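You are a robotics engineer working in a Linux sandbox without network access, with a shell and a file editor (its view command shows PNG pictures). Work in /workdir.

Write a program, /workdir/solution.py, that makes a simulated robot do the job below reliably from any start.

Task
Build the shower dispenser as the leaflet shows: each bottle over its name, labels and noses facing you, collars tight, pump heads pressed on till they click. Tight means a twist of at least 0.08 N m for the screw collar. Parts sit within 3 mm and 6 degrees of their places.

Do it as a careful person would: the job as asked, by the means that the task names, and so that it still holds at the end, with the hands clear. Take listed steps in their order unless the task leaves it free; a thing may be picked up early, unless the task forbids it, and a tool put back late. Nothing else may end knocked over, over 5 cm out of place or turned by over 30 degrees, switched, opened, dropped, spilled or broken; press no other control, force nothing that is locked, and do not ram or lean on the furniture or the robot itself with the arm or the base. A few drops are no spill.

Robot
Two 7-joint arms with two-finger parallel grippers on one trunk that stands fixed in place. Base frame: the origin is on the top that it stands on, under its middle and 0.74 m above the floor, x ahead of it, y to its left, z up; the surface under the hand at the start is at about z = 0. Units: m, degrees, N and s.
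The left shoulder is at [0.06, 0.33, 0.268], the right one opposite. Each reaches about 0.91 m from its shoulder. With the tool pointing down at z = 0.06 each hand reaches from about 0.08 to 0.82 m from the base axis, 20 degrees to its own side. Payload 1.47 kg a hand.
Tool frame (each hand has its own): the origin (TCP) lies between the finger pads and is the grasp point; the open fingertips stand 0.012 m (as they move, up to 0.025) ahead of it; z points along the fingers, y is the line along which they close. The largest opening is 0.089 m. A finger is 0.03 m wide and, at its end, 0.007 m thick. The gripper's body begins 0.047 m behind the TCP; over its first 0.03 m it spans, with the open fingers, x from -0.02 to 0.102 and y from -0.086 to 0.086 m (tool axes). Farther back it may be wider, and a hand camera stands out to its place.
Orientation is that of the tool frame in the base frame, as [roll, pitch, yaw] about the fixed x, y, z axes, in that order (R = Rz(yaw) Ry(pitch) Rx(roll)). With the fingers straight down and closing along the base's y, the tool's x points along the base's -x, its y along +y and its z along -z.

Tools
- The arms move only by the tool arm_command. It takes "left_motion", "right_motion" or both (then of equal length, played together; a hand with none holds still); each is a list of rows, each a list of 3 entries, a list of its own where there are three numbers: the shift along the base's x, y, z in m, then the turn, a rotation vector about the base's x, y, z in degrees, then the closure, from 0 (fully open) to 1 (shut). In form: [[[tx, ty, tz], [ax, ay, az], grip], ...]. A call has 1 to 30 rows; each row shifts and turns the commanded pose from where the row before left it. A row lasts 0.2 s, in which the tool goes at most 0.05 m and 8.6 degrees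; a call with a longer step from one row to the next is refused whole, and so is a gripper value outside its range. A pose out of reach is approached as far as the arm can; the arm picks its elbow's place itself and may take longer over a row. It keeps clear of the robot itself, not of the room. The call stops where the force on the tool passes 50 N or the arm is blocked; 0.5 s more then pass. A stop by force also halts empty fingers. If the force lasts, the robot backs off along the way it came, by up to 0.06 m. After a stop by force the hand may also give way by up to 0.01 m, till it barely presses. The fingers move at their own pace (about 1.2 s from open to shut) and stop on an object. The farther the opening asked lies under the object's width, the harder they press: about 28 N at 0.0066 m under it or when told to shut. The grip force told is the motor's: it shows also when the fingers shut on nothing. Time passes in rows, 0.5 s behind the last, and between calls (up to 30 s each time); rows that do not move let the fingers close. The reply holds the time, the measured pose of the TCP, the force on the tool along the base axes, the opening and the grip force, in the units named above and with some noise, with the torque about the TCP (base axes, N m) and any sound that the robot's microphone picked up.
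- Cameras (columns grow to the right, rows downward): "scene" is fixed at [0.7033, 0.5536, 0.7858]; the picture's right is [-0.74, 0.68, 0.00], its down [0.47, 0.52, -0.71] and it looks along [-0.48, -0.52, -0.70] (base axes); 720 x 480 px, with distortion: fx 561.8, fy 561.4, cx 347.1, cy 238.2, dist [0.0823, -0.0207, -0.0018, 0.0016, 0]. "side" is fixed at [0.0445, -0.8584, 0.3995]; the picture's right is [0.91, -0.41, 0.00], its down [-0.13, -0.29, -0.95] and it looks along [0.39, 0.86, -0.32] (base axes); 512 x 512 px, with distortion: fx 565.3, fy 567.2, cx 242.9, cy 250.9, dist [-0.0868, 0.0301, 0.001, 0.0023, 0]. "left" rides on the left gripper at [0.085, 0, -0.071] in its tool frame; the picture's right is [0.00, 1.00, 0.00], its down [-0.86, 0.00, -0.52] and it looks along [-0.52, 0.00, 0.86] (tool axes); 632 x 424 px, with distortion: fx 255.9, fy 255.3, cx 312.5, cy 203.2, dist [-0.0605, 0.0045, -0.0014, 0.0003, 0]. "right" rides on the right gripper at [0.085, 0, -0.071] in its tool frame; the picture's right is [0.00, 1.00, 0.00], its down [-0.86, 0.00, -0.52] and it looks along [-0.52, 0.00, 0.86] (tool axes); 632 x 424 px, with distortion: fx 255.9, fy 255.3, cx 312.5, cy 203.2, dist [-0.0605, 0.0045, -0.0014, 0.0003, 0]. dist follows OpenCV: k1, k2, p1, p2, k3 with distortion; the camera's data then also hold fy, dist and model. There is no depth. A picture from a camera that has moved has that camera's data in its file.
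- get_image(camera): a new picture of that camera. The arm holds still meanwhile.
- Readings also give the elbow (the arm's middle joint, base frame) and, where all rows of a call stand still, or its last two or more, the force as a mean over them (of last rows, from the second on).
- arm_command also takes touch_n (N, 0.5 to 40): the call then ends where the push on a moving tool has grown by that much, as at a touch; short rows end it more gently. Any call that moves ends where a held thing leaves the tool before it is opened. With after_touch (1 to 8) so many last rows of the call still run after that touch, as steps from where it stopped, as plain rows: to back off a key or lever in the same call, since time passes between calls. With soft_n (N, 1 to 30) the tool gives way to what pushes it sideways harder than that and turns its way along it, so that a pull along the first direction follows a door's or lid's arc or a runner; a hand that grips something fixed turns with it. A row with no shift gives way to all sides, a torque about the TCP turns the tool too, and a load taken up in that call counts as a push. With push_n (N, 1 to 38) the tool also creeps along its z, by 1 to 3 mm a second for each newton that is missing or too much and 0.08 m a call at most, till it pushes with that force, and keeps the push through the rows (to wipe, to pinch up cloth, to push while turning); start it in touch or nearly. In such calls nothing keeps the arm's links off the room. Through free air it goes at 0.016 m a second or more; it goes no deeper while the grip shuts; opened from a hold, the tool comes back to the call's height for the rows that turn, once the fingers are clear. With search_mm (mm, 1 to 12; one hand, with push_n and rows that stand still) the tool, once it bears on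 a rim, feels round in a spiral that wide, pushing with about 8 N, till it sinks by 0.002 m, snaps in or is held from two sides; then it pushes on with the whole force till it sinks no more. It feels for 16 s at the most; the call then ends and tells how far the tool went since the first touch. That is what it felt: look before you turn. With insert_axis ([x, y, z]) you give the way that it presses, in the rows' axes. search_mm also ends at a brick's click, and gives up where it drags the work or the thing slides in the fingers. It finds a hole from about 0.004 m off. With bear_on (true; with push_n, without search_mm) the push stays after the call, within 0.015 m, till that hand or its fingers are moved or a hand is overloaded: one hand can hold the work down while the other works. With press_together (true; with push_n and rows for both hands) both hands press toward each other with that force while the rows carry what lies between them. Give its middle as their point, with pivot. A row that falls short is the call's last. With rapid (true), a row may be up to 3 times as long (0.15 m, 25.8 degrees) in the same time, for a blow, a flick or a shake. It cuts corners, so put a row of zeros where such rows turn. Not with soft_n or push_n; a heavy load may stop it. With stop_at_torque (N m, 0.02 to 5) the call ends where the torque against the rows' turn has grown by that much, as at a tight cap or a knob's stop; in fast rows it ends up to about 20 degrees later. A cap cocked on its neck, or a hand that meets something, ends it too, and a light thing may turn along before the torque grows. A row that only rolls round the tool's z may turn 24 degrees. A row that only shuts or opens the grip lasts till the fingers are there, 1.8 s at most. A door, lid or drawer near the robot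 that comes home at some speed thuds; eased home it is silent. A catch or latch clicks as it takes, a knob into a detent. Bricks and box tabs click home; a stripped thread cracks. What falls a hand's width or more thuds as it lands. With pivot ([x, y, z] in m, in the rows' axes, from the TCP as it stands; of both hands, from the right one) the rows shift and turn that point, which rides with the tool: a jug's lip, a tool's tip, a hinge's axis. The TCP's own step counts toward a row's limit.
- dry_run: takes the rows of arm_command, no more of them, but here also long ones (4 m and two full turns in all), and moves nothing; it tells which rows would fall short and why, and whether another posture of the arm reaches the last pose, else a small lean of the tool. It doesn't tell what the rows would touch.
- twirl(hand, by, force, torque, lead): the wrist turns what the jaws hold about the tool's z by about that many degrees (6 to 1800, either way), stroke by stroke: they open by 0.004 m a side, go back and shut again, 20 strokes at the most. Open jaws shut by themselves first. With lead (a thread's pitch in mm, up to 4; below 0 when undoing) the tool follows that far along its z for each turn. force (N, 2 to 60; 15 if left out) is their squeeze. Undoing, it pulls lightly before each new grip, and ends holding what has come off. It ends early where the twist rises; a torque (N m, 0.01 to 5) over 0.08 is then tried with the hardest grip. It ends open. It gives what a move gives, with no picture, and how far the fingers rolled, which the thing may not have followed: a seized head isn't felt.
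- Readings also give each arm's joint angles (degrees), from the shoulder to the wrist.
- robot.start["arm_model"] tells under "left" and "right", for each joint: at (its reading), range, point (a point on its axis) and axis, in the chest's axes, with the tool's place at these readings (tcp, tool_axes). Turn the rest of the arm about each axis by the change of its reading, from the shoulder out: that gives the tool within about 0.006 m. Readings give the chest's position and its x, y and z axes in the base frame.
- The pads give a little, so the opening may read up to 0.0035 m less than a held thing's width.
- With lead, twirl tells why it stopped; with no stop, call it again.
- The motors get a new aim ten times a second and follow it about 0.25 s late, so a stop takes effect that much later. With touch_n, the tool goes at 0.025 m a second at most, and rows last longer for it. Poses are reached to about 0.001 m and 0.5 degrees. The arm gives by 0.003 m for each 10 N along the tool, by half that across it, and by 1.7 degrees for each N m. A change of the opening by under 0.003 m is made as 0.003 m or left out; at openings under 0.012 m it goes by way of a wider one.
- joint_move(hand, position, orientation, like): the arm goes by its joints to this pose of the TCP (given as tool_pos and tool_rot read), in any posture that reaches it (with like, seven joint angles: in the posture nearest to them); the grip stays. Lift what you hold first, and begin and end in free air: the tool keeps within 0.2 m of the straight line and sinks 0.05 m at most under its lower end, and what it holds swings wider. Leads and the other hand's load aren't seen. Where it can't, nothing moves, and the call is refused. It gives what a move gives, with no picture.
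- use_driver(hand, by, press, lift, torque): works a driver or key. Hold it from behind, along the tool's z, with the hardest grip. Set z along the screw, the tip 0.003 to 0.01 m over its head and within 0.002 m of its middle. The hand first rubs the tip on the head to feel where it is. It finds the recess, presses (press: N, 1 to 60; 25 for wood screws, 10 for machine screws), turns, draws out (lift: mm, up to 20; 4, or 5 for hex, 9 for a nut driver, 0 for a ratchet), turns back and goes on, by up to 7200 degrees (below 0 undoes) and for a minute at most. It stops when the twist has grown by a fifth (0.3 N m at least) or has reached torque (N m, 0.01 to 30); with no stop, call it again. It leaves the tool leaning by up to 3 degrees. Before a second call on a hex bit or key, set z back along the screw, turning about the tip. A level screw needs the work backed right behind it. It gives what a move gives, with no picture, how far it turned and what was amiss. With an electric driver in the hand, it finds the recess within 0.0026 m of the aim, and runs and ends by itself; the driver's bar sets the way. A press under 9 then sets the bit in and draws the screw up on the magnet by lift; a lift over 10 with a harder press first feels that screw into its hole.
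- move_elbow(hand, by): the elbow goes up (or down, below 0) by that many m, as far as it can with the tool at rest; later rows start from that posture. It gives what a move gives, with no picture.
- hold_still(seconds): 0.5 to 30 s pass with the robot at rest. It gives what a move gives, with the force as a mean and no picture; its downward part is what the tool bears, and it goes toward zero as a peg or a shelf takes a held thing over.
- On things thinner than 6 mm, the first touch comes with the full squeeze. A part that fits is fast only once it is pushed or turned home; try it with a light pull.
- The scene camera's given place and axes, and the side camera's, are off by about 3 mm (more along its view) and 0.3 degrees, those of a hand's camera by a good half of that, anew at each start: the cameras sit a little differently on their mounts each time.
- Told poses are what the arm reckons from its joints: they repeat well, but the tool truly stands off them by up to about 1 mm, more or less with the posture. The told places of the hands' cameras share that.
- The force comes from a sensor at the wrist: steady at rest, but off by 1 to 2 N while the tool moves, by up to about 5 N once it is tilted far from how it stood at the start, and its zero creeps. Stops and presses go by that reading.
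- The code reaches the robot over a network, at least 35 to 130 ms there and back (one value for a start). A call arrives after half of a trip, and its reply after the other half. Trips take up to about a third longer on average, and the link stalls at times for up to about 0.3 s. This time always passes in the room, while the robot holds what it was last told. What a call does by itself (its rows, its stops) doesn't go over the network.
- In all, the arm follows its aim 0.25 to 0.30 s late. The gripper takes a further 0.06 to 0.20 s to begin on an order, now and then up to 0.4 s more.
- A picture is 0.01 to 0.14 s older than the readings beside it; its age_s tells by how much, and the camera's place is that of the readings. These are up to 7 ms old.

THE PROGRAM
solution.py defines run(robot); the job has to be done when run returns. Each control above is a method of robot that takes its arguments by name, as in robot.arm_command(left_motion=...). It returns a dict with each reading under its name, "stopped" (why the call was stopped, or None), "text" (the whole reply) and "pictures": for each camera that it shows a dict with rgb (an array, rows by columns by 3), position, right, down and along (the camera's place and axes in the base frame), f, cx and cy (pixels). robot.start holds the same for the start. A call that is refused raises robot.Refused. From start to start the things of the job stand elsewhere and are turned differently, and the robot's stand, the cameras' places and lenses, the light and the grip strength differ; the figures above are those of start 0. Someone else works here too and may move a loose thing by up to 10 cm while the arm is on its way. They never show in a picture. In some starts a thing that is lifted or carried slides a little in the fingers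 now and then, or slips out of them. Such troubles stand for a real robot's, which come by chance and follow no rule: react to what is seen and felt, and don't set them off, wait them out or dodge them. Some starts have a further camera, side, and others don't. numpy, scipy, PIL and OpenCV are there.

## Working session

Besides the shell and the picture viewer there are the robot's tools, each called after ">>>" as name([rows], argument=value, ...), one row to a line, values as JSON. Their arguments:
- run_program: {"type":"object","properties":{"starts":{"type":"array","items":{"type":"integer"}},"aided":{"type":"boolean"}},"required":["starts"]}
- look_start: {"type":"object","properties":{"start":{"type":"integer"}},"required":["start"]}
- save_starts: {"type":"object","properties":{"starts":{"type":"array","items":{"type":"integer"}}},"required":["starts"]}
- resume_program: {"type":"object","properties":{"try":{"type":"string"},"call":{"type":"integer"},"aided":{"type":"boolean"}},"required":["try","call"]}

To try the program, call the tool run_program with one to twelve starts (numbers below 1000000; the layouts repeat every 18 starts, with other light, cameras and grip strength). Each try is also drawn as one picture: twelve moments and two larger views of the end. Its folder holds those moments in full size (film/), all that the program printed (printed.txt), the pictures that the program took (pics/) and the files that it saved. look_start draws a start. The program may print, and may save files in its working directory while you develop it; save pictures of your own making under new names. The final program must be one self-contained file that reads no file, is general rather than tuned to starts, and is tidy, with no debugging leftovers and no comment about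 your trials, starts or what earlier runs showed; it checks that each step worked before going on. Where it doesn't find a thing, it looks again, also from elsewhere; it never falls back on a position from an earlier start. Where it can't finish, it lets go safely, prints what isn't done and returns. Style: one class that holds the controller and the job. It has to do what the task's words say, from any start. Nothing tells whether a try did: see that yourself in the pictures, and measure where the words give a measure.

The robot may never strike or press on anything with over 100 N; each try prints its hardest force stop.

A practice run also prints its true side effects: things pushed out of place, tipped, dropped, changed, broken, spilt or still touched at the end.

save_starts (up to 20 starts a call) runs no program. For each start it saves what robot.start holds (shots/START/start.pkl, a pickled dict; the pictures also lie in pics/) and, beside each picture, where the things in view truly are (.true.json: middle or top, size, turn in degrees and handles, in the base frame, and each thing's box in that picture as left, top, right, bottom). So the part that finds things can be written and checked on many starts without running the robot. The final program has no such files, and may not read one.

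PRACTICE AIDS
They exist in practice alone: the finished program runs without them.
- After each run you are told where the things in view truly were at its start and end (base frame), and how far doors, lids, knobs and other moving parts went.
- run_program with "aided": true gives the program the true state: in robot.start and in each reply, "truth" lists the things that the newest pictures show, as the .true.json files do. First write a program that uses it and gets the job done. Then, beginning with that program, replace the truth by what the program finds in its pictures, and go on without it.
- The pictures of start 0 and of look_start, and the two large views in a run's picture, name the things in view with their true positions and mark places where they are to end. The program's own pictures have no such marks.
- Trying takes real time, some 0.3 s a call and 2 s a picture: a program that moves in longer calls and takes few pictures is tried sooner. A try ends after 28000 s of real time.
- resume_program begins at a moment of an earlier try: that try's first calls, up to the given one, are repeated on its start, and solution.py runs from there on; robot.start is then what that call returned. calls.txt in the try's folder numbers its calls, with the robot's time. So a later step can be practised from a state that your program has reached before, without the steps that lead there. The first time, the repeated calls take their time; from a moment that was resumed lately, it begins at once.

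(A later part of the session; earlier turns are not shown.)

```bash
cd /workdir && ls && wc -l src/*.py && cat src/g_job.py
```

```text
base.py
cl.py
core.py
cr.py
d2.sh
det.py
dev.py
ds.py
ed.py
geo.py
hm.py
hv.py
kin.py
lab.py
lg.sh
m.sh
mk.sh
mock.py
om.py
pics
plain.py
pr.sh
px.py
res.py
retrain.sh
runs
shots
sl.py
sl2.py
solution.py
src
st.py
start0
su.sh
t1.py
t1b.py
t2.py
t3.py
t4.py
tr.py
train.py
tt.py
v
vw.py
x1.py
x2.py
  144 src/a_geom.py
   30 src/b_colour.py
  187 src/b_shapes.py
   88 src/c_fit.py
   34 src/c_print.py
  249 src/c_search.py
  153 src/d_arm.py
  220 src/e_motion.py
  215 src/f_see.py
  489 src/g_job.py
 1809 total
    # Handling

    def way_to_grip(self, part):
        """The best way to take up a part, if there is any: best so that it can be fitted at once."""
        options, best = [], None
        for grip in GRIPS[part.kind] + pinches(part):
            tool = part.pose @ grip.frame
            tilt = angle(tool[:3, 2], -Z)
            cost = grip.cost + tilt / 25 + 3 * abs(tool[2, 1]) + CHANCE.uniform(0, 2 * part.failures)
            options += [(cost + 3 * rank + 5 * (not final), hand, grip, final) for final in {False, grip.final and part.sure}
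                        for rank, hand in enumerate(self.hands_for(middle_of(part))) if tilt < 62]
        for cost, hand, grip, final in sorted(options, key=lambda option: option[0]):
            if best and best.cost <= cost:
                break
            way, offset = self.approach(hand, part, grip, self.without(part)), inverse(grip.frame)
            if way and not (best and best.cost <= cost + way.cost):
                way.cost, way.final = cost + way.cost, final
                if self.seating(hand, part, offset) is not None if final else self.detour(hand, part, offset, grip.rest):
                    best = way
        return best

    def detour(self, hand, part, offset, rest):
        """The move that gets a badly held part ready for a better grip, if there is any."""
        if part.kind != "pump" and self.free_place(hand, part, offset, rest) is not None:
            return self.set_down
        if rest is None and part.kind in ("pump", "collar", "head") and self.meeting(hand, part, offset):
            return self.hand_over
        return None

    def approach(self, hand, part, grip, others):
        """How wide the jaws can open on their way to a grip, and how tight that gets; None if too tight."""
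        tool = part.pose @ grip.frame
        shut = new_hand(tool, grip.width + 0.002)
        skin = carry(tool, shut.shape.skin)
        if skin[:, 2].min() < 0.002 or min(gap([part], skin).min(), gap([shut], carry(part.pose, part.shape.skin)).min()) < 0:
            return None
        closed = self.stance(hand, tool, grip.width, others)
        if closed < 0.002 or self.stance(hand, moved(tool, 0.012 * Z), grip.width, others) < 0.001:
            return None

        def room_above(rise):
            return self.stance(hand, moved(tool @ shift(0, 0, -0.07), rise), grip.width + 0.02, others + [part])

        open_above = room_above(0.14 * Z) > 0.02
        if room_above(0) < 0.004 or not (open_above or any(room_above(0.04 * way) > 0.02 for way in ways_up(tool))):
            return None
        for spare in (0.024, 0.016, 0.01, 0.006):
            poses = [new_hand(tool @ shift(0, 0, -back), grip.width + spare) for back in (0, 0.015, 0.03, 0.05)]
            room = min(closed, clearance(poses, others))
            if room > 0.002 and min(gap([part], carry(pose.pose, pose.shape.skin)).min() for pose in poses) > 0.001:
                return Record(hand=hand, grip=grip, opening=grip.width + spare,
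                              cost=max(0.006 - room, 0) / 0.003 + (0.024 - spare) / 0.012 + 4 * (not open_above))
        return None

    def take(self, part, way):
        """Grips a part where it lies and lifts it clear."""
        hand = way.hand
        part.failures += 1
        self.park(partner(hand))
        self.jaws(hand, way.opening)
        self.travel(hand, part.pose @ way.grip.frame @ shift(0, 0, -0.07))
        self.check(part, [self.picture(hand)], spread(0.7, 0.7, 0.3, 0.1, 0.1, 1), (4, 3, 2, 2), 0.45 * part.quality)
        self.close_on(hand, part, way)
        rise = ENTRIES["pump"][0] if part.kind == "pump" else 0.012
        self.glide(hand, moved(self.tool(hand), rise * Z), 0.01)
        part.failures -= 1

    def close_on(self, hand, part, way):
        goal = part.pose @ way.grip.frame
        self.glide(hand, goal @ shift(0, 0, -0.06))
        self.lower(hand, goal)
        bumped = not alike(self.tool(hand), goal, 0.003, 5)
        if bumped:
            self.barred.append((hand, goal))
        else:
            self.jaws(hand, 0)
        if bumped or not (way.grip.width - 0.005 if way.grip.rest is None else 0.01) < self.opening(hand) < way.grip.width + 0.003:
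            self.jaws(hand, way.opening)
            self.glide(hand, goal @ shift(0, 0, -0.07), 0.01)
            raise RuntimeError(f"the {hand} hand didn't get hold of a {part.kind}")
        offset = inverse(self.tool(hand)) @ part.pose
        offset[1, 3] -= (offset @ way.grip.contact)[1, 3]
        self.loads[hand] = Record(thing=part, offset=offset, final=way.final, grip=way.grip)

    def let_go(self, hand):
        """Opens the jaws and draws them off what they held."""
        load = self.loads.pop(hand)
        self.jaws(hand, load.grip.width + 0.01)
        self.glide(hand, self.tool(hand) @ shift(0, 0, -0.07 if load.thing.kind in BOTTLES else -0.045), 0.008)

    def free_place(self, hand, part, offset, rest):
        """A pose on the bare table in which a hand can put a part down: upright, if no other rest is given."""
        others, rest = self.without(part), np.eye(4) if rest is None else rest
        if clearance([new_hand(rest @ inverse(offset), 0.024)], []) < 0.0015:
            return None
        spots = np.stack(np.meshgrid(np.arange(0.18, 0.47, 0.02), np.arange(-0.52, 0.53, 0.02), 0.004), -1).reshape(-1, 3)
        room = gap(others, spots, 0.09) - np.linalg.norm(part.shape.corners[:, :2], axis=1).max()
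        reach = np.linalg.norm(spots - self.arms[hand].points[0] * (1, 1, 0), axis=1)
        merit = room - 0.15 * abs(reach - 0.3) - 0.3 * np.maximum(0.23 - spots[:, 0], 0)
        for index in [index for index in np.argsort(-merit) if room[index] > 0.012][:60:3]:
            for yaw in range(0, 360, 30):
                pose = shift(*spots[index, :2], 0) @ turn(Z, yaw) @ rest
                tool = pose @ inverse(offset)
                wrist = carry(tool, -0.25 * Z) - self.arms[hand].points[0]
                if np.linalg.norm(wrist) > 0.26 and self.stance(hand, tool, 0.06, others) > 0.001 and all(
                        self.stance(hand, above, 0.089, others) > 0.016
                        for above in (tool @ shift(0, 0, -0.07), moved(tool, 0.025 * Z), moved(tool, 0.15 * Z))):
                    return pose
        return None

    def set_down(self, hand):
        """Stands what a hand holds on a free place of the table."""
        load = self.loads[hand]
        place = self.free_place(hand, load.thing, load.offset, load.grip.rest)
        if place is None:
            raise RuntimeError(f"there is no room to set the {load.thing.kind} down")
        self.travel(hand, moved(place, 0.04 * Z) @ inverse(load.offset))
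        self.check_load(hand, [self.picture(hand)])
        self.glide(hand, moved(place, 0.025 * Z) @ inverse(load.offset))
        self.lower(hand, moved(place, -0.006 * Z) @ inverse(load.offset), 4)
        self.let_go(hand)

    def meeting(self, giver, part, offset):
        """Where and how the other hand can take a part over so as to fit it."""
        taker, others = partner(giver), self.without(part)
        for grip in sorted((grip for grip in GRIPS[part.kind] if grip.final), key=lambda g: g.cost + 9 * g.frame[2, 2]):
            hands = new_hand(inverse(offset), 0.04), new_hand(grip.frame, grip.width + 0.016)
            if gap(hands[:1], carry(hands[1].pose, hands[1].shape.skin)).min() < 0.0025 or (
                    self.seating(taker, part, inverse(grip.frame)) is None):
                continue
            across = along((0, 0, 0), Y if giver == "right" else -Y) @ inverse(
                along((0, 0, 0), hands[0].pose[:3, 2] - hands[1].pose[:3, 2]))
            for place, roll in itertools.product(MEETING_PLACES, range(0, 360, 30)):
                pose = shift(place) @ turn(Y, roll) @ across
                tools = pose @ inverse(offset), pose @ grip.frame
                if max(tool[2, 2] for tool in tools) < 0.2 and all(
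                        self.stance(hand, tool @ shift(0, 0, -back), 0.05, others) > 0.022
                        for hand, tool in zip((giver, taker), tools) for back in (0, 0.07)) and self.stance(
                        taker, tools[1] @ shift(0, 0, -0.09), 0.05, self.body(giver, tools[0])) > 0.027:
                    return Record(pose=pose, grip=grip, opening=grip.width + 0.016, final=True)
        return None

    def hand_over(self, giver):
        """Passes a part to the other hand, which takes it the right way up."""
        taker, load = partner(giver), self.loads[giver]
        part = load.thing
        self.check_load(giver, [self.picture(giver)])
        way = self.meeting(giver, part, load.offset)
        if way is None:
            raise RuntimeError(f"the hands can't pass the {part.kind} over")
        self.travel(giver, way.pose @ inverse(load.offset))
        self.jaws(taker, way.opening)
        self.travel(taker, part.pose @ way.grip.frame @ shift(0, 0, -0.09))
        self.glide(taker, part.pose @ way.grip.frame @ shift(0, 0, -0.06))
        self.check_load(giver, [self.picture(hand) for hand in HANDS])
        self.close_on(taker, part, way)
        self.let_go(giver)
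        self.park(giver)

    def pick_up(self, kinds):
        """Takes up one of the loose parts of some kinds, first those that stand and lie near."""
        loose = [thing for thing in self.things if thing.kind in kinds and thing.slot is None]
        for part in sorted(loose, key=lambda thing: 9 * thing.failures - (thing.pose[2, 2] > 0.9)
                           + np.linalg.norm(middle_of(thing) - middle_of(self.holder))):
            self.study(part)
            way = self.way_to_grip(part)
            if way:
                return self.take(part, way)
            part.failures += 1
        raise RuntimeError(f"there is no {'way to grip a' if loose else 'loose'} {' or '.join(kinds)}")

    def fetch(self, kinds):
        """Gets a part of some kinds into a hand that can fit it; returns that hand."""
        for _ in range(8):
            hand, load = next(iter(self.loads.items()), (None, None))
            if hand is None:
                self.pick_up(kinds)
            elif load.final and self.seating(hand, load.thing, load.offset) is not None:
                return hand
            else:
                (self.detour(hand, load.thing, load.offset, load.grip.rest) or self.set_down)(hand)
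        raise RuntimeError(f"no hand gets a good grip on a {' or '.join(kinds)}")

    # The job

    def seated(self, kind, slot):
        return next((thing for thing in self.things if thing.kind == kind and thing.slot == slot), None)

    def slot_for(self, kind):
        if kind in BOTTLES:
            return BOTTLES.index(kind)
        return 1 if kind == "bar" else next(slot for slot in range(3) if self.seated(kind, slot) is None)

    def support(self, kind, slot):
        """The thing that a part is centred on."""
        return self.seated({"pump": BOTTLES[slot], "collar": "pump", "head": "pump"}.get(kind), slot) or self.holder

    def seat(self, kind, slot):
        """The pose in which a part comes to rest."""
        pose, support = self.holder.pose @ shift(POCKETS[slot] * MM, 0, SEATS[kind]), self.support(kind, slot)
        if support is not self.holder:
            pose[:2, 3] = carry(support.pose, (SEATS[kind] - support.pose[2, 3]) * Z)[:2]
        return pose

    def seating(self, hand, part, offset):
        """How a hand has to turn a part about its axis to fit it; None if it can't."""
        seat, others = self.seat(part.kind, self.slot_for(part.kind)), self.without(part)
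        turns = [turn(Z, yaw) for yaw in range(0, 360, {0: 15, 2: 180}.get(part.shape.symmetry, 360))]
        width = GRIPS[part.kind][0].width + 0.01
        for spin in sorted(turns, key=lambda spin: (seat @ spin @ inverse(offset))[0, 0]):
            tool = seat @ spin @ inverse(offset)
            hover = moved(tool, ENTRIES[part.kind][0] * Z)
            if tool[2, 2] < -0.7 and all(self.stance(hand, pose, width, others) > least for pose, least in (
                    (tool, 0.001), (hover, 0.004), (moved(hover @ shift(0, 0, -0.05), 0.05 * Z), 0.019))):
                return spin
        return None

    def turn_holder(self):
        """Slides the holder round on the table till its names face the robot."""
        for _ in range(7):
            path = slide_path(self.holder, self.without(self.holder))
            if alike(self.holder.pose, path[-1], 0.04, 2):
                return
            self.slide_holder(path)
        raise RuntimeError("the holder doesn't face the robot")

    def holder_grip(self, path):
        """The hand and the grip across the middle pocket that get farthest along a path, and how far."""
        best, others = None, self.without(self.holder)
        for hand, yaw in itertools.product(self.hands_for(middle_of(self.holder)), (90, 270)):
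            frame, count = shift(0, 0, 0.033) @ down(yaw), 0
            joints = posture(self.arms[hand], self.holder.pose @ frame)
            for pose in [self.holder.pose] + path if joints is not None else ():
                joints = posture(self.arms[hand], pose @ frame, joints)
                if joints is None or self.forearm_room(hand, joints, others) < 0.005 or clearance(
                        [new_hand(moved(pose @ frame, rise * Z), 0.089) for rise in (0, 0.04)], others) < 0.008:
                    break
                count += 1
            if count > 1 and (best is None or count - 1 > best[2]):
                best = hand, frame, count - 1
        if best is None:
            raise RuntimeError("there is no way to grip the holder")
        return best

    def slide_holder(self, path):
        """Slides the holder, which is too heavy to lift, along a path as far as one grip goes."""
        holder = self.holder
        hand, frame, count = self.holder_grip(path)
        self.park(partner(hand))
        self.travel(hand, moved(holder.pose @ frame, 0.14 * Z))
        self.jaws(hand, 0.089)
        self.check(holder, [self.picture(hand)], spread(2, 2, 0.05, 0.02, 0.02, 1), least=0.25)
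        try:
            self.glide(hand, moved(holder.pose @ frame, 0.13 * Z))
            self.glide(hand, moved(holder.pose @ frame, 0.03 * Z), 0.01)
            if self.lower(hand, holder.pose @ frame):
                raise RuntimeError("the fingers don't enter the holder's pockets")
            self.jaws(hand, 0)
            if abs(self.opening(hand) - 0.083) > 0.004:
                raise RuntimeError("the fingers didn't get hold of the holder")
            for goals in (path[:count], path[count - 1:count], path[count - 1:count]):
                grip, steps = inverse(holder.pose) @ self.tool(hand), []
                for start, end in itertools.pairwise([holder.pose] + goals):
                    offset, spin = change(start, end)
                    steps += [(offset * (1, 1, 0) / 3, spin * Z / 3)] * 3
                self.follow(hand, steps)
                holder.pose = upright(self.tool(hand) @ inverse(grip))
                holder.pose[2, 3] = 0
                if count < len(path) or not self.measure(holder, [self.picture(hand)], spread(8, 3, 0.05, 0.02, 0.02, 6),
                                                         (30, 22, 16, 12, 9, 6, 4, 3, 2), 0.25):
                    break
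                if np.linalg.norm(change(holder.pose, goals[-1])[1]) < 0.7:
                    break
        finally:
            self.jaws(hand, 0.089)
            self.glide(hand, moved(self.tool(hand), 0.13 * Z), 0.01)
        self.check(holder, self.circle(holder, [hand]), LEVEL, (16, 12, 9, 6, 4, 3, 2), 0.25)

    def make_room(self, place):
        """Moves those small parts away that the holder would shut in, once it stands filled at a place."""
        filled = [new_thing("holder", place), new_thing("bar", place @ shift(0, 0, SEATS["bar"]))] + [
            new_thing(kind, place @ shift(x, 0, SEATS[kind])) for x in POCKETS * MM for kind in ("green", "collar", "head")]

        def shut_in(part, tightness):
            others = self.without(part, self.holder) + filled
            ways = (self.approach(hand, part, grip, others) for grip in GRIPS[part.kind] + pinches(part)
                    for hand in HANDS if (part.pose @ grip.frame)[2, 2] < -0.47)
            return not any(way and way.cost < tightness for way in ways)

        for part in [thing for thing in self.things if thing.kind in ("collar", "head") and thing.failures < 2]:
            if shut_in(part, 0.1):
                self.study(part)
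                way = shut_in(part, 1.2) and self.way_to_grip(part)
                if way:
                    self.take(part, way)
                    self.set_down(way.hand)

    def insert(self, hand):
        """Lowers the held part into its place, aiming by the hand's camera and then by feel."""
        load = self.loads[hand]
        part, entries, slot = load.thing, ENTRIES[load.thing.kind], self.slot_for(load.thing.kind)
        spin, support = self.seating(hand, part, load.offset), self.support(part.kind, slot)
        near = spread(1, 1, 0.1, 0.05, 0.05, 0.3)
        prior = near * (1, 0.2, 1, 1, 1, 1) if support is self.holder else near

        def aim(height):
            return moved(self.seat(part.kind, slot) @ spin, height * Z) @ inverse(load.offset)

        self.park(partner(hand))
        if part.kind == "bar":
            self.travel(hand, moved(aim(entries[0] + 0.015), 0.05 * X * np.sign(0.33 - self.holder.pose[0, 3])))
            self.check(support, [self.picture(hand)], near)
        self.travel(hand, aim(entries[0] + 0.015))
        for _ in range(3):
            for entry in entries:
                for _ in range(3):
                    views = [self.picture(hand)]
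                    self.check_load(hand, views)
                    if not self.measure(support, views, prior) and part.kind != "bar":
                        self.check(self.holder, views, near / 2, least=0.12)
                    if alike(self.tool(hand), aim(entry), 0.002, 2):
                        break
                    self.glide(hand, moved(aim(entry), max(self.tool(hand)[2, 3] - aim(entry)[2, 3], 0) * Z), 0.005)
                    self.lower(hand, aim(entry))
                self.glide(hand, aim(entry))
                if entry != entries[-1] and self.lower(hand, aim(entries[-1]), 3):
                    break
            else:
                if (self.push_on if part.kind == "head" else self.feel_in)(hand, aim(0)):
                    sunk = part.pose[2, 3] - SEATS["head"] if part.kind == "head" else 0
                    self.let_go(hand)
                    part.slot, part.pose = slot, moved(self.seat(part.kind, slot) @ spin, sunk * Z)
                    return
            self.glide(hand, moved(self.tool(hand), (SEATS[part.kind] + entries[0] - part.pose[2, 3]) * Z), 0.005)
        load.final = False
        raise RuntimeError(f"a {part.kind} doesn't go into its place")

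    def feel_in(self, hand, goal):
        """Lowers the held part to its seat, feeling round for the way in if it catches; tells whether it got there."""
        self.lower(hand, moved(goal, -0.004 * Z))
        if self.tool(hand)[2, 3] > goal[2, 3] + 0.0025:
            self.stay(hand, 5, push_n=9, search_mm=4, insert_axis=[0, 0, -1])
        return self.tool(hand)[2, 3] < goal[2, 3] + 0.0025

    def push_on(self, hand, goal):
        """Pushes the held head onto its stem, where that takes it deepest; tells whether it sticks."""
        head, depths = self.loads[hand].thing, []
        for offset in 0.0016 * np.array([0 * X, X, Y, -X, -Y]):
            self.glide(hand, moved(goal, offset + 0.006 * Z), 0.004)
            head.clicked = self.bear_down(hand, moved(goal, offset - 0.003 * Z), 5)
            depths.append((goal[2, 3] - self.tool(hand)[2, 3], offset))
            if depths[-1][0] > -0.0014:
                break
            self.glide(hand, moved(self.tool(hand), 0.004 * Z))
        else:
            offset = max(depths, key=lambda depth: depth[0])[1]
            self.glide(hand, moved(goal, offset + 0.005 * Z), 0.004)
        head.clicked = head.clicked or self.bear_down(hand, moved(goal, offset - 0.0075 * Z), 33)
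        self.check_load(hand, [self.picture(hand)])
        return head.clicked or head.pose[2, 3] < SEATS["head"] - 0.002

    def over(self, part, height, opening):
        """Takes the nearer hand, fingers down, over a seated part; returns the hand."""
        hands = sorted(HANDS, key=lambda hand: np.linalg.norm(change(self.tool(hand), part.pose)[0]))
        for hand, yaw in itertools.product(hands, (0, 20, -20, 180)):
            goal = shift(part.pose[:3, 3] + height * Z) @ down(yaw)
            if self.stance(hand, goal, opening, self.things) > 0.004:
                self.park(partner(hand))
                self.travel(hand, goal)
                self.jaws(hand, opening)
                return hand
        raise RuntimeError(f"no hand gets over a {part.kind}")

    def tighten(self, collar):
        """Screws a collar down till the twist rises with the collar at the end of its thread."""
        hand = self.over(collar, 0.07, 0.044)
        self.check(collar, [self.picture(hand)], spread(0.7, 0.7, 2, 0.5, 0.5, 1))
        goal = self.tool(hand)
        goal[:3, 3] = collar.pose[:3, 3] + (0.006 + fingertip(0.032)) * Z
        try:
            self.glide(hand, moved(goal, 0.035 * Z))
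            if self.lower(hand, goal):
                raise RuntimeError("the fingers don't get round a collar")
            for _ in range(3):
                self.call("twirl", hand, dict(hand=hand, by=1300, force=15, torque=0.15, lead=3))
                twisted = "twist" in (self.now["stopped"] or "")
                if self.now["stopped"]:
                    break
        finally:
            self.jaws(hand, 0.044)
            self.glide(hand, moved(self.tool(hand), 0.05 * Z), 0.008)
        collar.pose[2, 3] = COLLAR_TIGHT
        self.check(collar, [self.picture(hand)], spread(0.5, 0.5, 6, 0.5, 0.5, 1), (12, 9, 6, 4, 3, 2))
        if not twisted or collar.pose[2, 3] > COLLAR_TIGHT + 0.002:
            raise RuntimeError("a collar didn't come tight")

    def measure_head(self, head, hand):
        """Measures a head on its stem; returns how far its nose is turned from the holder's front."""
        self.check(head, [self.picture(hand)], spread(0.7, 0.7, 1.5, 0.5, 0.5, 8), (10, 7, 5, 3, 2, 2))
        return wrap(heading(head.pose[:3, 0]) - heading(self.holder.pose[:3, 0]))

    def aim_nose(self, head):
        """Turns a head on its stem till its nose faces the robot; returns the hand that is over it."""
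        hand = self.over(head, 0.075, 0.04)
        for _ in range(3):
            error = self.measure_head(head, hand)
            if abs(error) < 2.5:
                return hand
            goal = head.pose @ min((shift(0, 0, 0.01 + fingertip(0.024)) @ down(yaw) for yaw in (90, 270)),
                                   key=lambda frame: np.linalg.norm(change(self.tool(hand), head.pose @ frame)[1]))
            try:
                self.glide(hand, moved(goal, 0.035 * Z))
                if not self.lower(hand, goal):
                    self.jaws(hand, 0.022)
                    self.glide(hand, moved(self.tool(hand), spin=-error * Z))
                    head.pose = moved(head.pose, spin=-error * Z)
            finally:
                self.jaws(hand, 0.04)
                self.glide(hand, moved(self.tool(hand), 0.045 * Z), 0.008)
        raise RuntimeError("a nose doesn't face the robot")

    def press(self, head):
        """Presses a head on with the shut fingertips till it clicks."""
        hand = self.aim_nose(head)
        if head.clicked:
            return
        self.jaws(hand, 0)
        goal, height = self.tool(hand), 0.022 + fingertip(0)
        goal[:3, 3] = head.pose[:3, 3] + height * Z
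        try:
            self.glide(hand, moved(goal, 0.015 * Z), 0.008)
            self.glide(hand, moved(goal, 0.005 * Z), 0.004)
            head.clicked = self.bear_down(hand, moved(goal, -0.014 * Z), 42)
            head.pose[2, 3] = self.tool(hand)[2, 3] - height
        finally:
            self.glide(hand, moved(self.tool(hand), 0.04 * Z), 0.008)
        self.aim_nose(head)
        if not head.clicked and head.pose[2, 3] > HEAD_HOME + 0.0015:
            raise RuntimeError("a head didn't click")

    def do_step(self, kinds):
        """Fits one more part of some kinds."""
        part = next((thing for thing in self.things if thing.slot is not None and not thing.done), None)
        if part is None:
            hand = self.fetch(kinds)
            part = self.loads[hand].thing
            self.insert(hand)
        if part.kind == "collar":
            self.tighten(part)
        if part.kind == "head":
            self.press(part)
        part.done = True

    def steps_left(self):
        return STEPS[sum(thing.done for thing in self.things):]

    def run(self):
        failures = 0
        while self.steps_left() and failures < 8:
            try:
                for hand in [hand for hand, load in self.loads.items() if load.thing.kind != "pump" and failures < 3]:
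                    self.set_down(hand)
                if failures or not self.surveys:
                    self.survey()
                if not self.loads and all(thing.slot is None for thing in self.things):
                    self.make_room(slide_path(self.holder, self.without(self.holder))[-1])
                    self.turn_holder()
                    self.make_room(self.holder.pose)
                self.do_step(self.steps_left()[0])
                failures, self.barred = 0, []
            except RuntimeError as trouble:
                print(f"Trouble: {trouble}.")
                failures += 1
        self.withdraw()
        left = ["bottle" if kinds is BOTTLES else kinds[0] for kinds in self.steps_left()]
        print(f"Not fitted: {', '.join(left)}." if left else "The dispenser is built.")

    def withdraw(self):
        """Puts down what the hands still hold and takes them clear."""
        for hand in HANDS:
            for move in [self.set_down] * (hand in self.loads) + [self.rise, self.park]:
                try:
                    move(hand)
                except RuntimeError as trouble:
                    print(f"Trouble: {trouble}.")


def run(robot):
    Dispenser(robot).run()
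```

```bash
cd /workdir && cat src/f_see.py src/e_motion.py
```

```text
    # Seeing

    def picture(self, hand):
        shot = self.robot.get_image(camera=hand)["pictures"][hand]
        told = shift(shot["position"])
        told[:3, :3] = Rotation.from_matrix(np.transpose([shot["right"], shot["down"], shot["along"]])).as_matrix()
        camera = told @ self.trims[hand]
        view = Record(hand=hand, told=told, camera=camera, inward=inverse(camera), dist=np.array(shot["dist"], float),
                      focal=np.array([shot["f"], shot["fy"]]), centre=np.array([shot["cx"], shot["cy"]]),
                      image=cv2.GaussianBlur(shot["rgb"].astype(np.float32), (0, 0), 0.6),
                      arms=self.body(hand)[:1] + self.body(partner(hand)))
        tint = None if self.surveys else table_tint(view)
        self.tints[hand] += [] if tint is None else [tint]
        self.sort_colours(view)
        return view

    def sort_colours(self, view):
        balance = TABLE_TINT / np.median(self.tints[view.hand] or [TABLE_TINT], axis=0)
        view.maps = colour_maps(view.image * balance.astype(np.float32))

    def look_from(self, hand, poses):
        """Pictures from those of some tool poses that the arm can get to."""
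        views = []
        self.park(partner(hand))
        if hand not in self.loads and self.opening(hand) < 0.08:
            self.rise(hand)
            self.jaws(hand, 0.089)
        for pose in poses:
            if self.reach(hand, pose):
                views.append(self.picture(hand))
        return views

    def outlook(self, hand, part, azimuth, slant, nearest):
        """The nearest free tool pose with a clear view of a part from some direction, and its posture."""
        place, obstacles = carry(part.pose, part.shape.solids[0].middle), self.obstacles(hand)
        axes = down(azimuth, slant - CAMERA_SLANT)
        sight = (axes @ turn(Y, -CAMERA_SLANT))[:3, 2]
        if blocked(place - 0.3 * sight, place[None], [t for t in self.without(part) if t.slot is None or part is not self.holder])[0]:
            return None
        for distance in np.arange(nearest, 0.36, 0.03):
            pose = shift(place - distance * sight) @ axes @ shift(-CAMERA_PLACE)
            joints = posture(self.arms[hand], pose)
            if joints is not None and self.room(hand, joints, pose, obstacles) > 0.024:
                return Record(pose=pose, azimuth=azimuth, distance=distance, roll=joints[6])
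        return None

    def circle(self, part, hands=None):
        """Close pictures of a part from three sides."""
        nearest = 0.16 + 0.6 * part.shape.radius
        for hand in hands or self.hands_for(middle_of(part)):
            self.park(partner(hand))
            options = [self.outlook(hand, part, azimuth, 36, nearest) for azimuth in range(0, 360, 30)]
            triples = list(itertools.combinations(sorted(filter(None, options), key=lambda o: o.roll), 3))
            if triples:
                best = max(triples, key=lambda three: min(b.roll - a.roll for a, b in itertools.pairwise(three)) ** 0.3
                           / (0.1 + sum(o.distance for o in three)) / (1 + (three[2].roll - three[0].roll) / 700))
                backward = abs(best[2].roll - self.joints(hand)[6]) < abs(best[0].roll - self.joints(hand)[6])
                views = self.look_from(hand, [o.pose for o in best[::-1 if backward else 1]])
                if len(views) > 1:
                    return views
        raise RuntimeError(f"no camera gets a close view of the {part.kind}")

    def survey(self):
        """Looks over the whole table and finds the things of the job."""
        views = []
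        for hand in HANDS:
            self.rise(hand)
        for hand, side in zip(HANDS, (1, -1)):
            height = 0.36 + (0.1 if hand in self.loads else 0)
            views += self.look_from(hand, [shift(x, side * y, height) @ down(side * yaw)
                                           for x, y, yaw in SURVEYS[self.surveys % 2]])
        self.park("right")
        for view in views:
            self.sort_colours(view)
        self.find_things(views)
        self.surveys += 1
        if self.holder is None:
            raise RuntimeError("the holder wasn't found")
        if not self.calibrated:
            self.calibrate(views)

    def find_things(self, views):
        """Keeps the known things that the views still show, and searches for the others."""
        held = [load.thing for load in self.loads.values()]
        for thing in [t for t in self.without(*held) if t.kind in COUNTS and not t.done]:
            again = try_pose(thing.kind, thing.pose, views_of(middle_of(thing), views, 8), self.without(thing))
            if again.quality < max(LEAST_QUALITY[thing.kind], 0.6 * thing.seen):
                self.things = self.without(thing)
            elif thing.slot is None:
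                self.move(thing, again.pose)
        for kind, count in COUNTS.items():
            missing = count - sum(thing.kind == kind for thing in self.things)
            if missing:
                for thing in self.candidates(kind, views, missing)[:missing]:
                    self.adopt(thing, views)
            if kind == "bottle board" and not self.calibrated:
                flat = [thing for thing in self.things if thing.kind in FLAT[:3]]
                if flat:
                    fit(flat, views, self.things, [LEVEL] * len(flat), (4, 3, 2, 2), trims=self.trims)

    def candidates(self, kind, views, wanted):
        """Things of a kind that the views show, the likeliest first."""
        known = [thing for thing in self.things if kind != "holder" or thing.slot is None]
        found, guesses = [], stored_poses(kind, known)
        if self.surveys and self.holder and kind in self.steps_left()[0]:
            guesses += [moved(self.seat(kind, self.slot_for(kind)), rise * Z) for rise in (0, 0.012, 0.026)]
        for pose in guesses:
            if gap([t for t in known + found if t.kind == kind], carry(pose, SHAPES[kind].solids[0].middle[None]))[0] > 0.005:
                thing = try_pose(kind, pose, views_of(pose[:3, 3], views, 8), known)
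                found += [thing] * bool(thing.quality > LEAST_QUALITY[kind])
        if len(found) < wanted:
            decoys = [middle_of(decoy) for decoy in self.decoys if decoy.kind == kind]
            for thing in search(kind, views, known + found, wanted - len(found) + len(decoys)):
                thing.quality *= 0.75 ** sum(np.linalg.norm(middle_of(thing) - place) < 0.025 for place in decoys)
                found += [thing] * bool(thing.quality > LEAST_QUALITY[kind])
        return sorted(found, key=lambda thing: -thing.quality)

    def adopt(self, thing, views):
        thing.seen = thing.quality
        if thing.kind == "holder":
            face_forward(thing, views, self.things)
            if self.holder:
                self.move(self.holder, thing.pose)
            self.holder = thing
        self.things.append(thing)

    def move(self, thing, pose):
        """Notes a thing's new pose; what sits in the holder goes along with it."""
        for part in self.things if thing is self.holder else ():
            if part.slot is not None:
                part.pose = pose @ inverse(thing.pose) @ part.pose
        thing.pose = pose

    def calibrate(self, views):
        """Finds how the cameras sit on the hands, and which side of the holder bears the names."""
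        for hand in HANDS:
            views = views + self.circle(self.holder, [hand])
        things = [thing for thing in self.things if thing.kind in FLAT[:3] + ("green", "brown", "bar")]
        fit(things, views, self.things, [LEVEL if thing.kind in FLAT else FREE for thing in things], (4, 3, 2, 2, 2),
            trims=self.trims)
        if not face_forward(self.holder, views, self.without(self.holder)):
            raise RuntimeError("the names on the holder can't be made out")
        self.calibrated = True

    def study(self, part):
        """Measures a loose part from close by, following it if it has been moved."""
        known = self.without(part)
        for _ in range(3):
            views, before = self.circle(part), middle_of(part)
            for view in views:
                hide(view, known)
            place = carry(part.pose, part.shape.solids[0].middle)
            found = polish(best_near(part.kind, place, views, known, [part.pose]), views, known)
            if found.quality < LEAST_QUALITY[part.kind] + 0.05:
                found = max([found] + search(part.kind, views, known), key=lambda thing: thing.quality)
            if found.quality < LEAST_QUALITY[part.kind]:
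                break
            part.pose, part.quality = found.pose, found.quality
            if np.linalg.norm(middle_of(part) - before) < 0.04:
                self.settle(part, views)
                if part.kind in BOTTLES and part.pose[2, 2] > 0.9:
                    part.sure = self.read_label(part, views)
                return
        self.things = known
        self.decoys.append(part)
        raise RuntimeError(f"a {part.kind} isn't where it seemed to be")

    def settle(self, part, views):
        """Sets a part plumb where the pictures allow that as well."""
        flip = turn(X, 180 * (part.pose[2, 2] < 0))
        pivot = shift(part.shape.middle * Z) @ flip
        plumb = new_thing(part.kind, upright(part.pose @ pivot) @ inverse(pivot))
        if angle(plumb.pose[:3, 2], part.pose[:3, 2]) < 0.12 / part.shape.radius:
            quality = fit([plumb], views, self.without(part), [spread(5, 5, 5, 0.05, 0.05, 10)], (3, 2, 2))[0]
            if quality > 0.92 * part.quality:
                part.pose = plumb.pose

    def read_label(self, bottle, views):
        """Finds the labelled face of a standing bottle; tells whether that is sure."""
        hand, views, yaw = views[0].hand, list(views), heading(bottle.pose[:3, 0])
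        options = [self.outlook(hand, bottle, yaw + side, 52, 0.19) or self.outlook(hand, bottle, yaw + side + 25, 48, 0.19)
                   or self.outlook(hand, bottle, yaw + side - 25, 48, 0.19) for side in SQUARE]
        for option in sorted(filter(None, options), key=lambda o: o.roll * -np.sign(self.joints(hand)[6])):
            if face_forward(bottle, views, self.without(bottle), 2.5):
                break
            views += self.look_from(hand, [option.pose])
        return face_forward(bottle, views, self.without(bottle))

    def measure(self, thing, views, prior, reaches=(6, 4, 3, 2, 2), least=0.17):
        """Measures a thing anew; tells whether the views show it about where it was."""
        again = new_thing(thing.kind, thing.pose)
        found = fit([again], views, self.without(thing), [prior], reaches)[0] >= least
        if found:
            self.move(thing, again.pose)
        return found

    def check(self, thing, views, prior, reaches=(6, 4, 3, 2, 2), least=0.17):
        if not self.measure(thing, views, prior, reaches, least):
            raise RuntimeError(f"the {thing.kind} isn't where it was")

    def check_load(self, hand, views):
        """Measures how a part sits in the fingers; it may have slid or turned in them."""
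        load, tool, trials = self.loads[hand], self.tool(hand), []
        part, spin = load.thing, 6 if load.thing.kind == "head" else 0.5
        fall = tool @ turn(Y, heading(-tool[2, (2, 0)]))
        held, slid, loose = (spread(across, 0.35, along, 0.6, tip, spin)
                             for across, along, tip in ((0.6, 0.6, 1.5), (0.8, 4, 6), (3, 4, 12)))
        for prior, slide, trust in ((held, 0, 1.15), (slid, 0, 1), (slid, 0.005, 1), (slid, 0.011, 1), (loose, 0.003, 0.85)):
            thing = new_thing(part.kind, moved(part.pose, slide * fall[:3, 2]))
            reaches = (5, 4, 3, 2, 2) if prior is held else (10, 7, 5, 3, 2, 2)
            trials.append((trust * fit([thing], views, self.without(part), [prior], reaches, fall)[0], thing.pose))
        quality, part.pose = max(trials, key=lambda trial: trial[0])
        load.offset = inverse(tool) @ part.pose
        return quality

FACING = -90
PARKED = {"left": shift(0.19, 0.56, 0.36) @ down(240), "right": shift(0.19, -0.56, 0.36) @ down(-240)}
HUBS = {"left": shift(0.35, 0.15, 0.4) @ down(130), "right": shift(0.35, -0.15, 0.4) @ down(-130)}
SURVEYS = (((0.36, -0.05, 90), (0.36, 0.18, 90), (0.45, 0.3, 180), (0.36, 0.17, 270), (0.36, 0.45, 270)),
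           ((0.3, 0.02, 30), (0.48, 0.1, 130), (0.3, 0.12, 180), (0.5, 0.38, 220), (0.28, 0.42, 280)))
CAMERA_PLACE, CAMERA_SLANT, TABLE_TINT = np.array([0.085, 0, -0.071]), 31, np.array([1.13, 1.03, 0.84])
COUNTS = {"leaflet": 1, "holder": 1, "pump board": 1, "bottle board": 1, "pump": 3, "bar": 1,
          "green": 1, "brown": 1, "cream": 1, "collar": 3, "head": 3}
LEAST_QUALITY = {**dict.fromkeys(COUNTS, 0.27), "cream": 0.2, "bottle board": 0.2, "leaflet": 0.22, "bar": 0.22, "pump": 0.22}
SEATS = {**dict.fromkeys(BOTTLES, 0.014), "bar": 0.121, "pump": 0.149, "collar": 0.1405, "head": 0.18}
ENTRIES = {**dict.fromkeys(BOTTLES, (0.036,)), "bar": (0.042,), "pump": (0.135, 0.042), "collar": (0.054,),
           "head": (0.016,)}
MEETING_PLACES = ((0.33, 0, 0.3), (0.4, 0, 0.33), (0.3, 0, 0.38))
COLLAR_TIGHT, HEAD_HOME = 0.1315, 0.172
STEPS = [BOTTLES] * 3 + [("bar",)] + [("pump",)] * 3 + [("collar",)] * 3 + [("head",)] * 3


class Dispenser:
    """The controller and the job. A step that goes wrong raises RuntimeError and is tried anew."""

    def __init__(self, robot):
        self.robot, self.now = robot, robot.start
        self.arms = {hand: arm_model(robot.start, hand) for hand in HANDS}
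        self.closure = dict.fromkeys(HANDS, 0.0)
        self.loads = {}
        self.trims = {hand: np.eye(4) for hand in HANDS}
        self.tints = {hand: [] for hand in HANDS}
        self.things = [new_thing("column", shift(*arm.points[0, :2], 0)) for arm in self.arms.values()]
        self.things.append(new_thing("mast", shift(0.04, 0, 0)))
        self.parked = {hand: self.body(hand, PARKED[hand]) + [new_thing("berth", shift(*arm.points[0, :2], 0))]
                       for hand, arm in self.arms.items()}
        self.holder, self.calibrated, self.surveys, self.clicks = None, False, 0, 0
        self.decoys, self.barred = [], []

    # Moving

    def tool(self, hand):
        frame = shift(self.now[f"{hand}_tool_pos"])
        frame[:3, :3] = Rotation.from_euler("xyz", self.now[f"{hand}_tool_rot"], degrees=True).as_matrix()
        return frame

    def joints(self, hand):
        return np.array(self.now[f"{hand}_joint angles"], float)

    def opening(self, hand):
        return self.now[f"{hand}_opening"]

    def push(self, hand):
        return self.now[f"{hand}_force"][2]

    def without(self, *things):
        return [other for other in self.things if all(other is not thing for thing in things)]

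    def call(self, control, hand, arguments):
        """Runs a control of the robot and keeps track of what the hands hold."""
        self.now = getattr(self.robot, control)(**arguments)
        self.clicks += any(sound in self.now["text"].partition("heard:")[2] for sound in ("snap", "click"))
        for holder, load in list(self.loads.items()):
            load.thing.pose = self.tool(holder) @ load.offset
            if self.opening(holder) < 0.004 or (holder == hand and "left the tool" in (self.now["stopped"] or "")):
                del self.loads[holder]
                self.things = self.without(load.thing)
                raise RuntimeError(f"the {load.thing.kind} slipped out of the {holder} hand")

    def rows(self, hand, steps, **options):
        motion = [[list(map(float, offset)), list(map(float, spin)), self.closure[hand]] for offset, spin in steps]
        self.call("arm_command", hand, {f"{hand}_motion": motion, **options})

    def stay(self, hand, count, **options):
        self.rows(hand, [(np.zeros(3), np.zeros(3))] * count, **options)

    def jaws(self, hand, opening):
        self.closure[hand] = float(np.clip(1 - opening / 0.089, 0, 1))
        self.stay(hand, 1)

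    def glide(self, hand, goal, step=0.02, **options):
        """Moves straight to a pose; with touch_n, tells whether a touch ended the move."""
        offset, spin = change(self.tool(hand), goal)
        count = int(np.ceil(max(np.linalg.norm(offset) / step, np.linalg.norm(spin) / 5, 1)))
        return self.follow(hand, [(offset / count, spin / count)] * count, **options)

    def follow(self, hand, steps, **options):
        for first in range(0, len(steps), 30):
            self.rows(hand, steps[first:first + 30], **options)
            if self.now["stopped"] and "touch_n" in options:
                return True
            if self.now["stopped"]:
                raise RuntimeError(f"the {hand} arm was stopped: {self.now['stopped']}")
        return False

    def lower(self, hand, goal, force=5):
        """Feels its way to a pose; tells whether something holds the tool up."""
        left = np.inf
        while self.glide(hand, goal, 0.002, touch_n=force):
            before, left = left, np.linalg.norm(change(self.tool(hand), goal)[0])
            if left < 0.006 or before - left < 0.0015:
                return True
        return False

    def bear_down(self, hand, goal, most):
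        """Presses straight down to a pose, a force or a click, though the arm gives; then eases off. Tells of a click."""
        start, rest, clicks, sent, still = self.tool(hand), self.push(hand), self.clicks, np.zeros(3), np.zeros(3)
        for _ in range(30):
            step = 0.7 * change(self.tool(hand), goal)[0] * (1, 1, 0) - 0.002 * Z
            self.rows(hand, [(step, still), (still, still), (still, still)])
            sent += step
            if self.clicks > clicks or self.now["stopped"] or self.push(hand) - rest > most or self.tool(hand)[2, 3] < goal[2, 3]:
                break
        if not self.now["stopped"]:
            self.follow(hand, [((change(start, self.tool(hand))[0] - sent) / 5, still)] * 5)
        return self.clicks > clicks

    def body(self, hand, tool=None):
        """An arm as it stands, or at a tool pose: hand, forearm and upper arm."""
        _, points, axes = forward(self.arms[hand], self.joints(hand) if tool is None else posture(self.arms[hand], tool))
        return [new_hand(self.tool(hand) if tool is None else tool, self.opening(hand)), forearm(points, axes),
                new_thing("limb", along(points[1], points[3] - points[1]))]

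    def obstacles(self, hand, *ignored):
        load = [self.loads[hand].thing] if hand in self.loads else []
        return self.without(*load, *ignored) + self.body(partner(hand))

    def room(self, hand, joints, tool=None, obstacles=None):
        """Clearance of an arm and its load in a posture."""
        frame, points, axes = forward(self.arms[hand], joints)
        frame = frame if tool is None else tool
        obstacles = self.obstacles(hand) if obstacles is None else obstacles
        movers = [new_hand(frame, self.opening(hand))]
        if hand in self.loads:
            movers.append(new_thing(self.loads[hand].thing.kind, frame @ self.loads[hand].offset))
        unseen = frame[2, 3] - 0.28 if not self.surveys else 1
        return min(unseen, clearance(movers, obstacles), self.forearm_room(hand, joints, obstacles))

    def forearm_room(self, hand, joints, obstacles):
        _, points, axes = forward(self.arms[hand], joints)
        return clearance([forearm(points, axes)],
                         [thing for thing in obstacles if thing.kind not in ("column", "mast")])

    def stance(self, hand, tool, opening, obstacles):
        """Clearance of an empty hand at a pose; below zero where the arm can't get there."""
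        joints, obstacles = posture(self.arms[hand], tool), obstacles + self.parked[partner(hand)]
        if joints is None or self.forearm_room(hand, joints, obstacles) < 0.005 or any(
                other == hand and alike(pose, tool, 0.03, 12) for other, pose in self.barred):
            return -1.0
        return clearance([new_hand(tool, opening)], obstacles)

    def shafts(self, hand, frame, start, obstacles):
        """Poses and postures in free air that lie above a pose: straight above it, else slantwise."""
        least = min(self.room(hand, start, frame, obstacles), 0.004) - 0.003
        for way in ways_up(frame):
            joints = start
            for rise in np.arange(0, 0.3, 0.02):
                above = moved(frame, rise * way)
                joints = posture(self.arms[hand], above, joints)
                room = -1 if joints is None else self.room(hand, joints, above, obstacles)
                if room < least:
                    break
                if room > 0.018 and round(rise / 0.02) % 2 == 0:
                    yield rise * np.linalg.norm(way) ** 3, above, joints
            else:
                return

    def reach(self, hand, goal):
        """Takes the tool to a pose, by a roundabout way if there is no direct one; tells whether it got there."""
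        return posture(self.arms[hand], goal) is not None and any(
            (via is None or self.route(hand, via)) and self.route(hand, goal) for via in (None, HUBS[hand], PARKED[hand]))

    def travel(self, hand, goal):
        if not self.reach(hand, goal):
            self.barred.append((hand, goal))
            raise RuntimeError(f"the {hand} arm finds no free way")

    def route(self, hand, goal):
        """Takes the tool to a pose through free air, no higher than it has to; tells whether it got there."""
        joints, obstacles = posture(self.arms[hand], goal), self.obstacles(hand)
        starts = list(self.shafts(hand, self.tool(hand), self.joints(hand), obstacles))
        least = 0.012 if starts else min(self.room(hand, self.joints(hand)) - 0.006, 0.012)
        starts = starts or [(0, self.tool(hand), self.joints(hand))]
        ends = [] if joints is None else list(self.shafts(hand, goal, joints, obstacles))
        for start, end in sorted(itertools.product(starts, ends), key=lambda pair: pair[0][0] + pair[1][0]):
            shares = np.linspace(0, 1, int(np.abs(end[2] - start[2]).max() / 5) + 3)[1:-1]
            if all(self.room(hand, start[2] + share * (end[2] - start[2]), None, obstacles) > min(
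                    least + 0.1 * min(share, 1 - share), 0.028) for share in sorted(shares, key=lambda s: abs(s - 0.5))):
                if start[0]:
                    self.glide(hand, start[1])
                if self.swing(hand, *end[1:]):
                    if end[0]:
                        self.glide(hand, goal)
                    return alike(self.tool(hand), goal, 0.006, 4)
                break
        return False

    def swing(self, hand, goal, joints):
        """Moves by the joints; tells whether the robot would."""
        axes = goal[:3, :3]
        angles = [heading([axes[2, 2], axes[2, 1]]), heading([np.hypot(*axes[:2, 0]), -axes[2, 0]]), heading(axes[:, 0])]
        if np.hypot(*axes[:2, 0]) < 1e-4:
            angles[0], angles[2] = heading([axes[1, 1], -axes[1, 2]]), 0.0
        try:
            self.call("joint_move", hand, dict(hand=hand, position=goal[:3, 3].tolist(),
                                               orientation=list(map(float, angles)), like=joints.tolist()))
        except self.robot.Refused:
            return False
        if self.now["stopped"]:
            raise RuntimeError(f"the {hand} arm was stopped: {self.now['stopped']}")
        return True

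    def rise(self, hand):
        """Lifts the tool straight up, over all that stands on the table."""
        lack = 0.33 - self.tool(hand)[2, 3]
        if lack > 0.005:
            self.glide(hand, moved(self.tool(hand), lack * Z), 0.015)

    def park(self, hand):
        if not alike(self.tool(hand), PARKED[hand], 0.02, 180):
            self.travel(hand, PARKED[hand])

    def hands_for(self, place):
        return sorted(HANDS, key=lambda hand: np.linalg.norm(place - self.arms[hand].points[0]))
```

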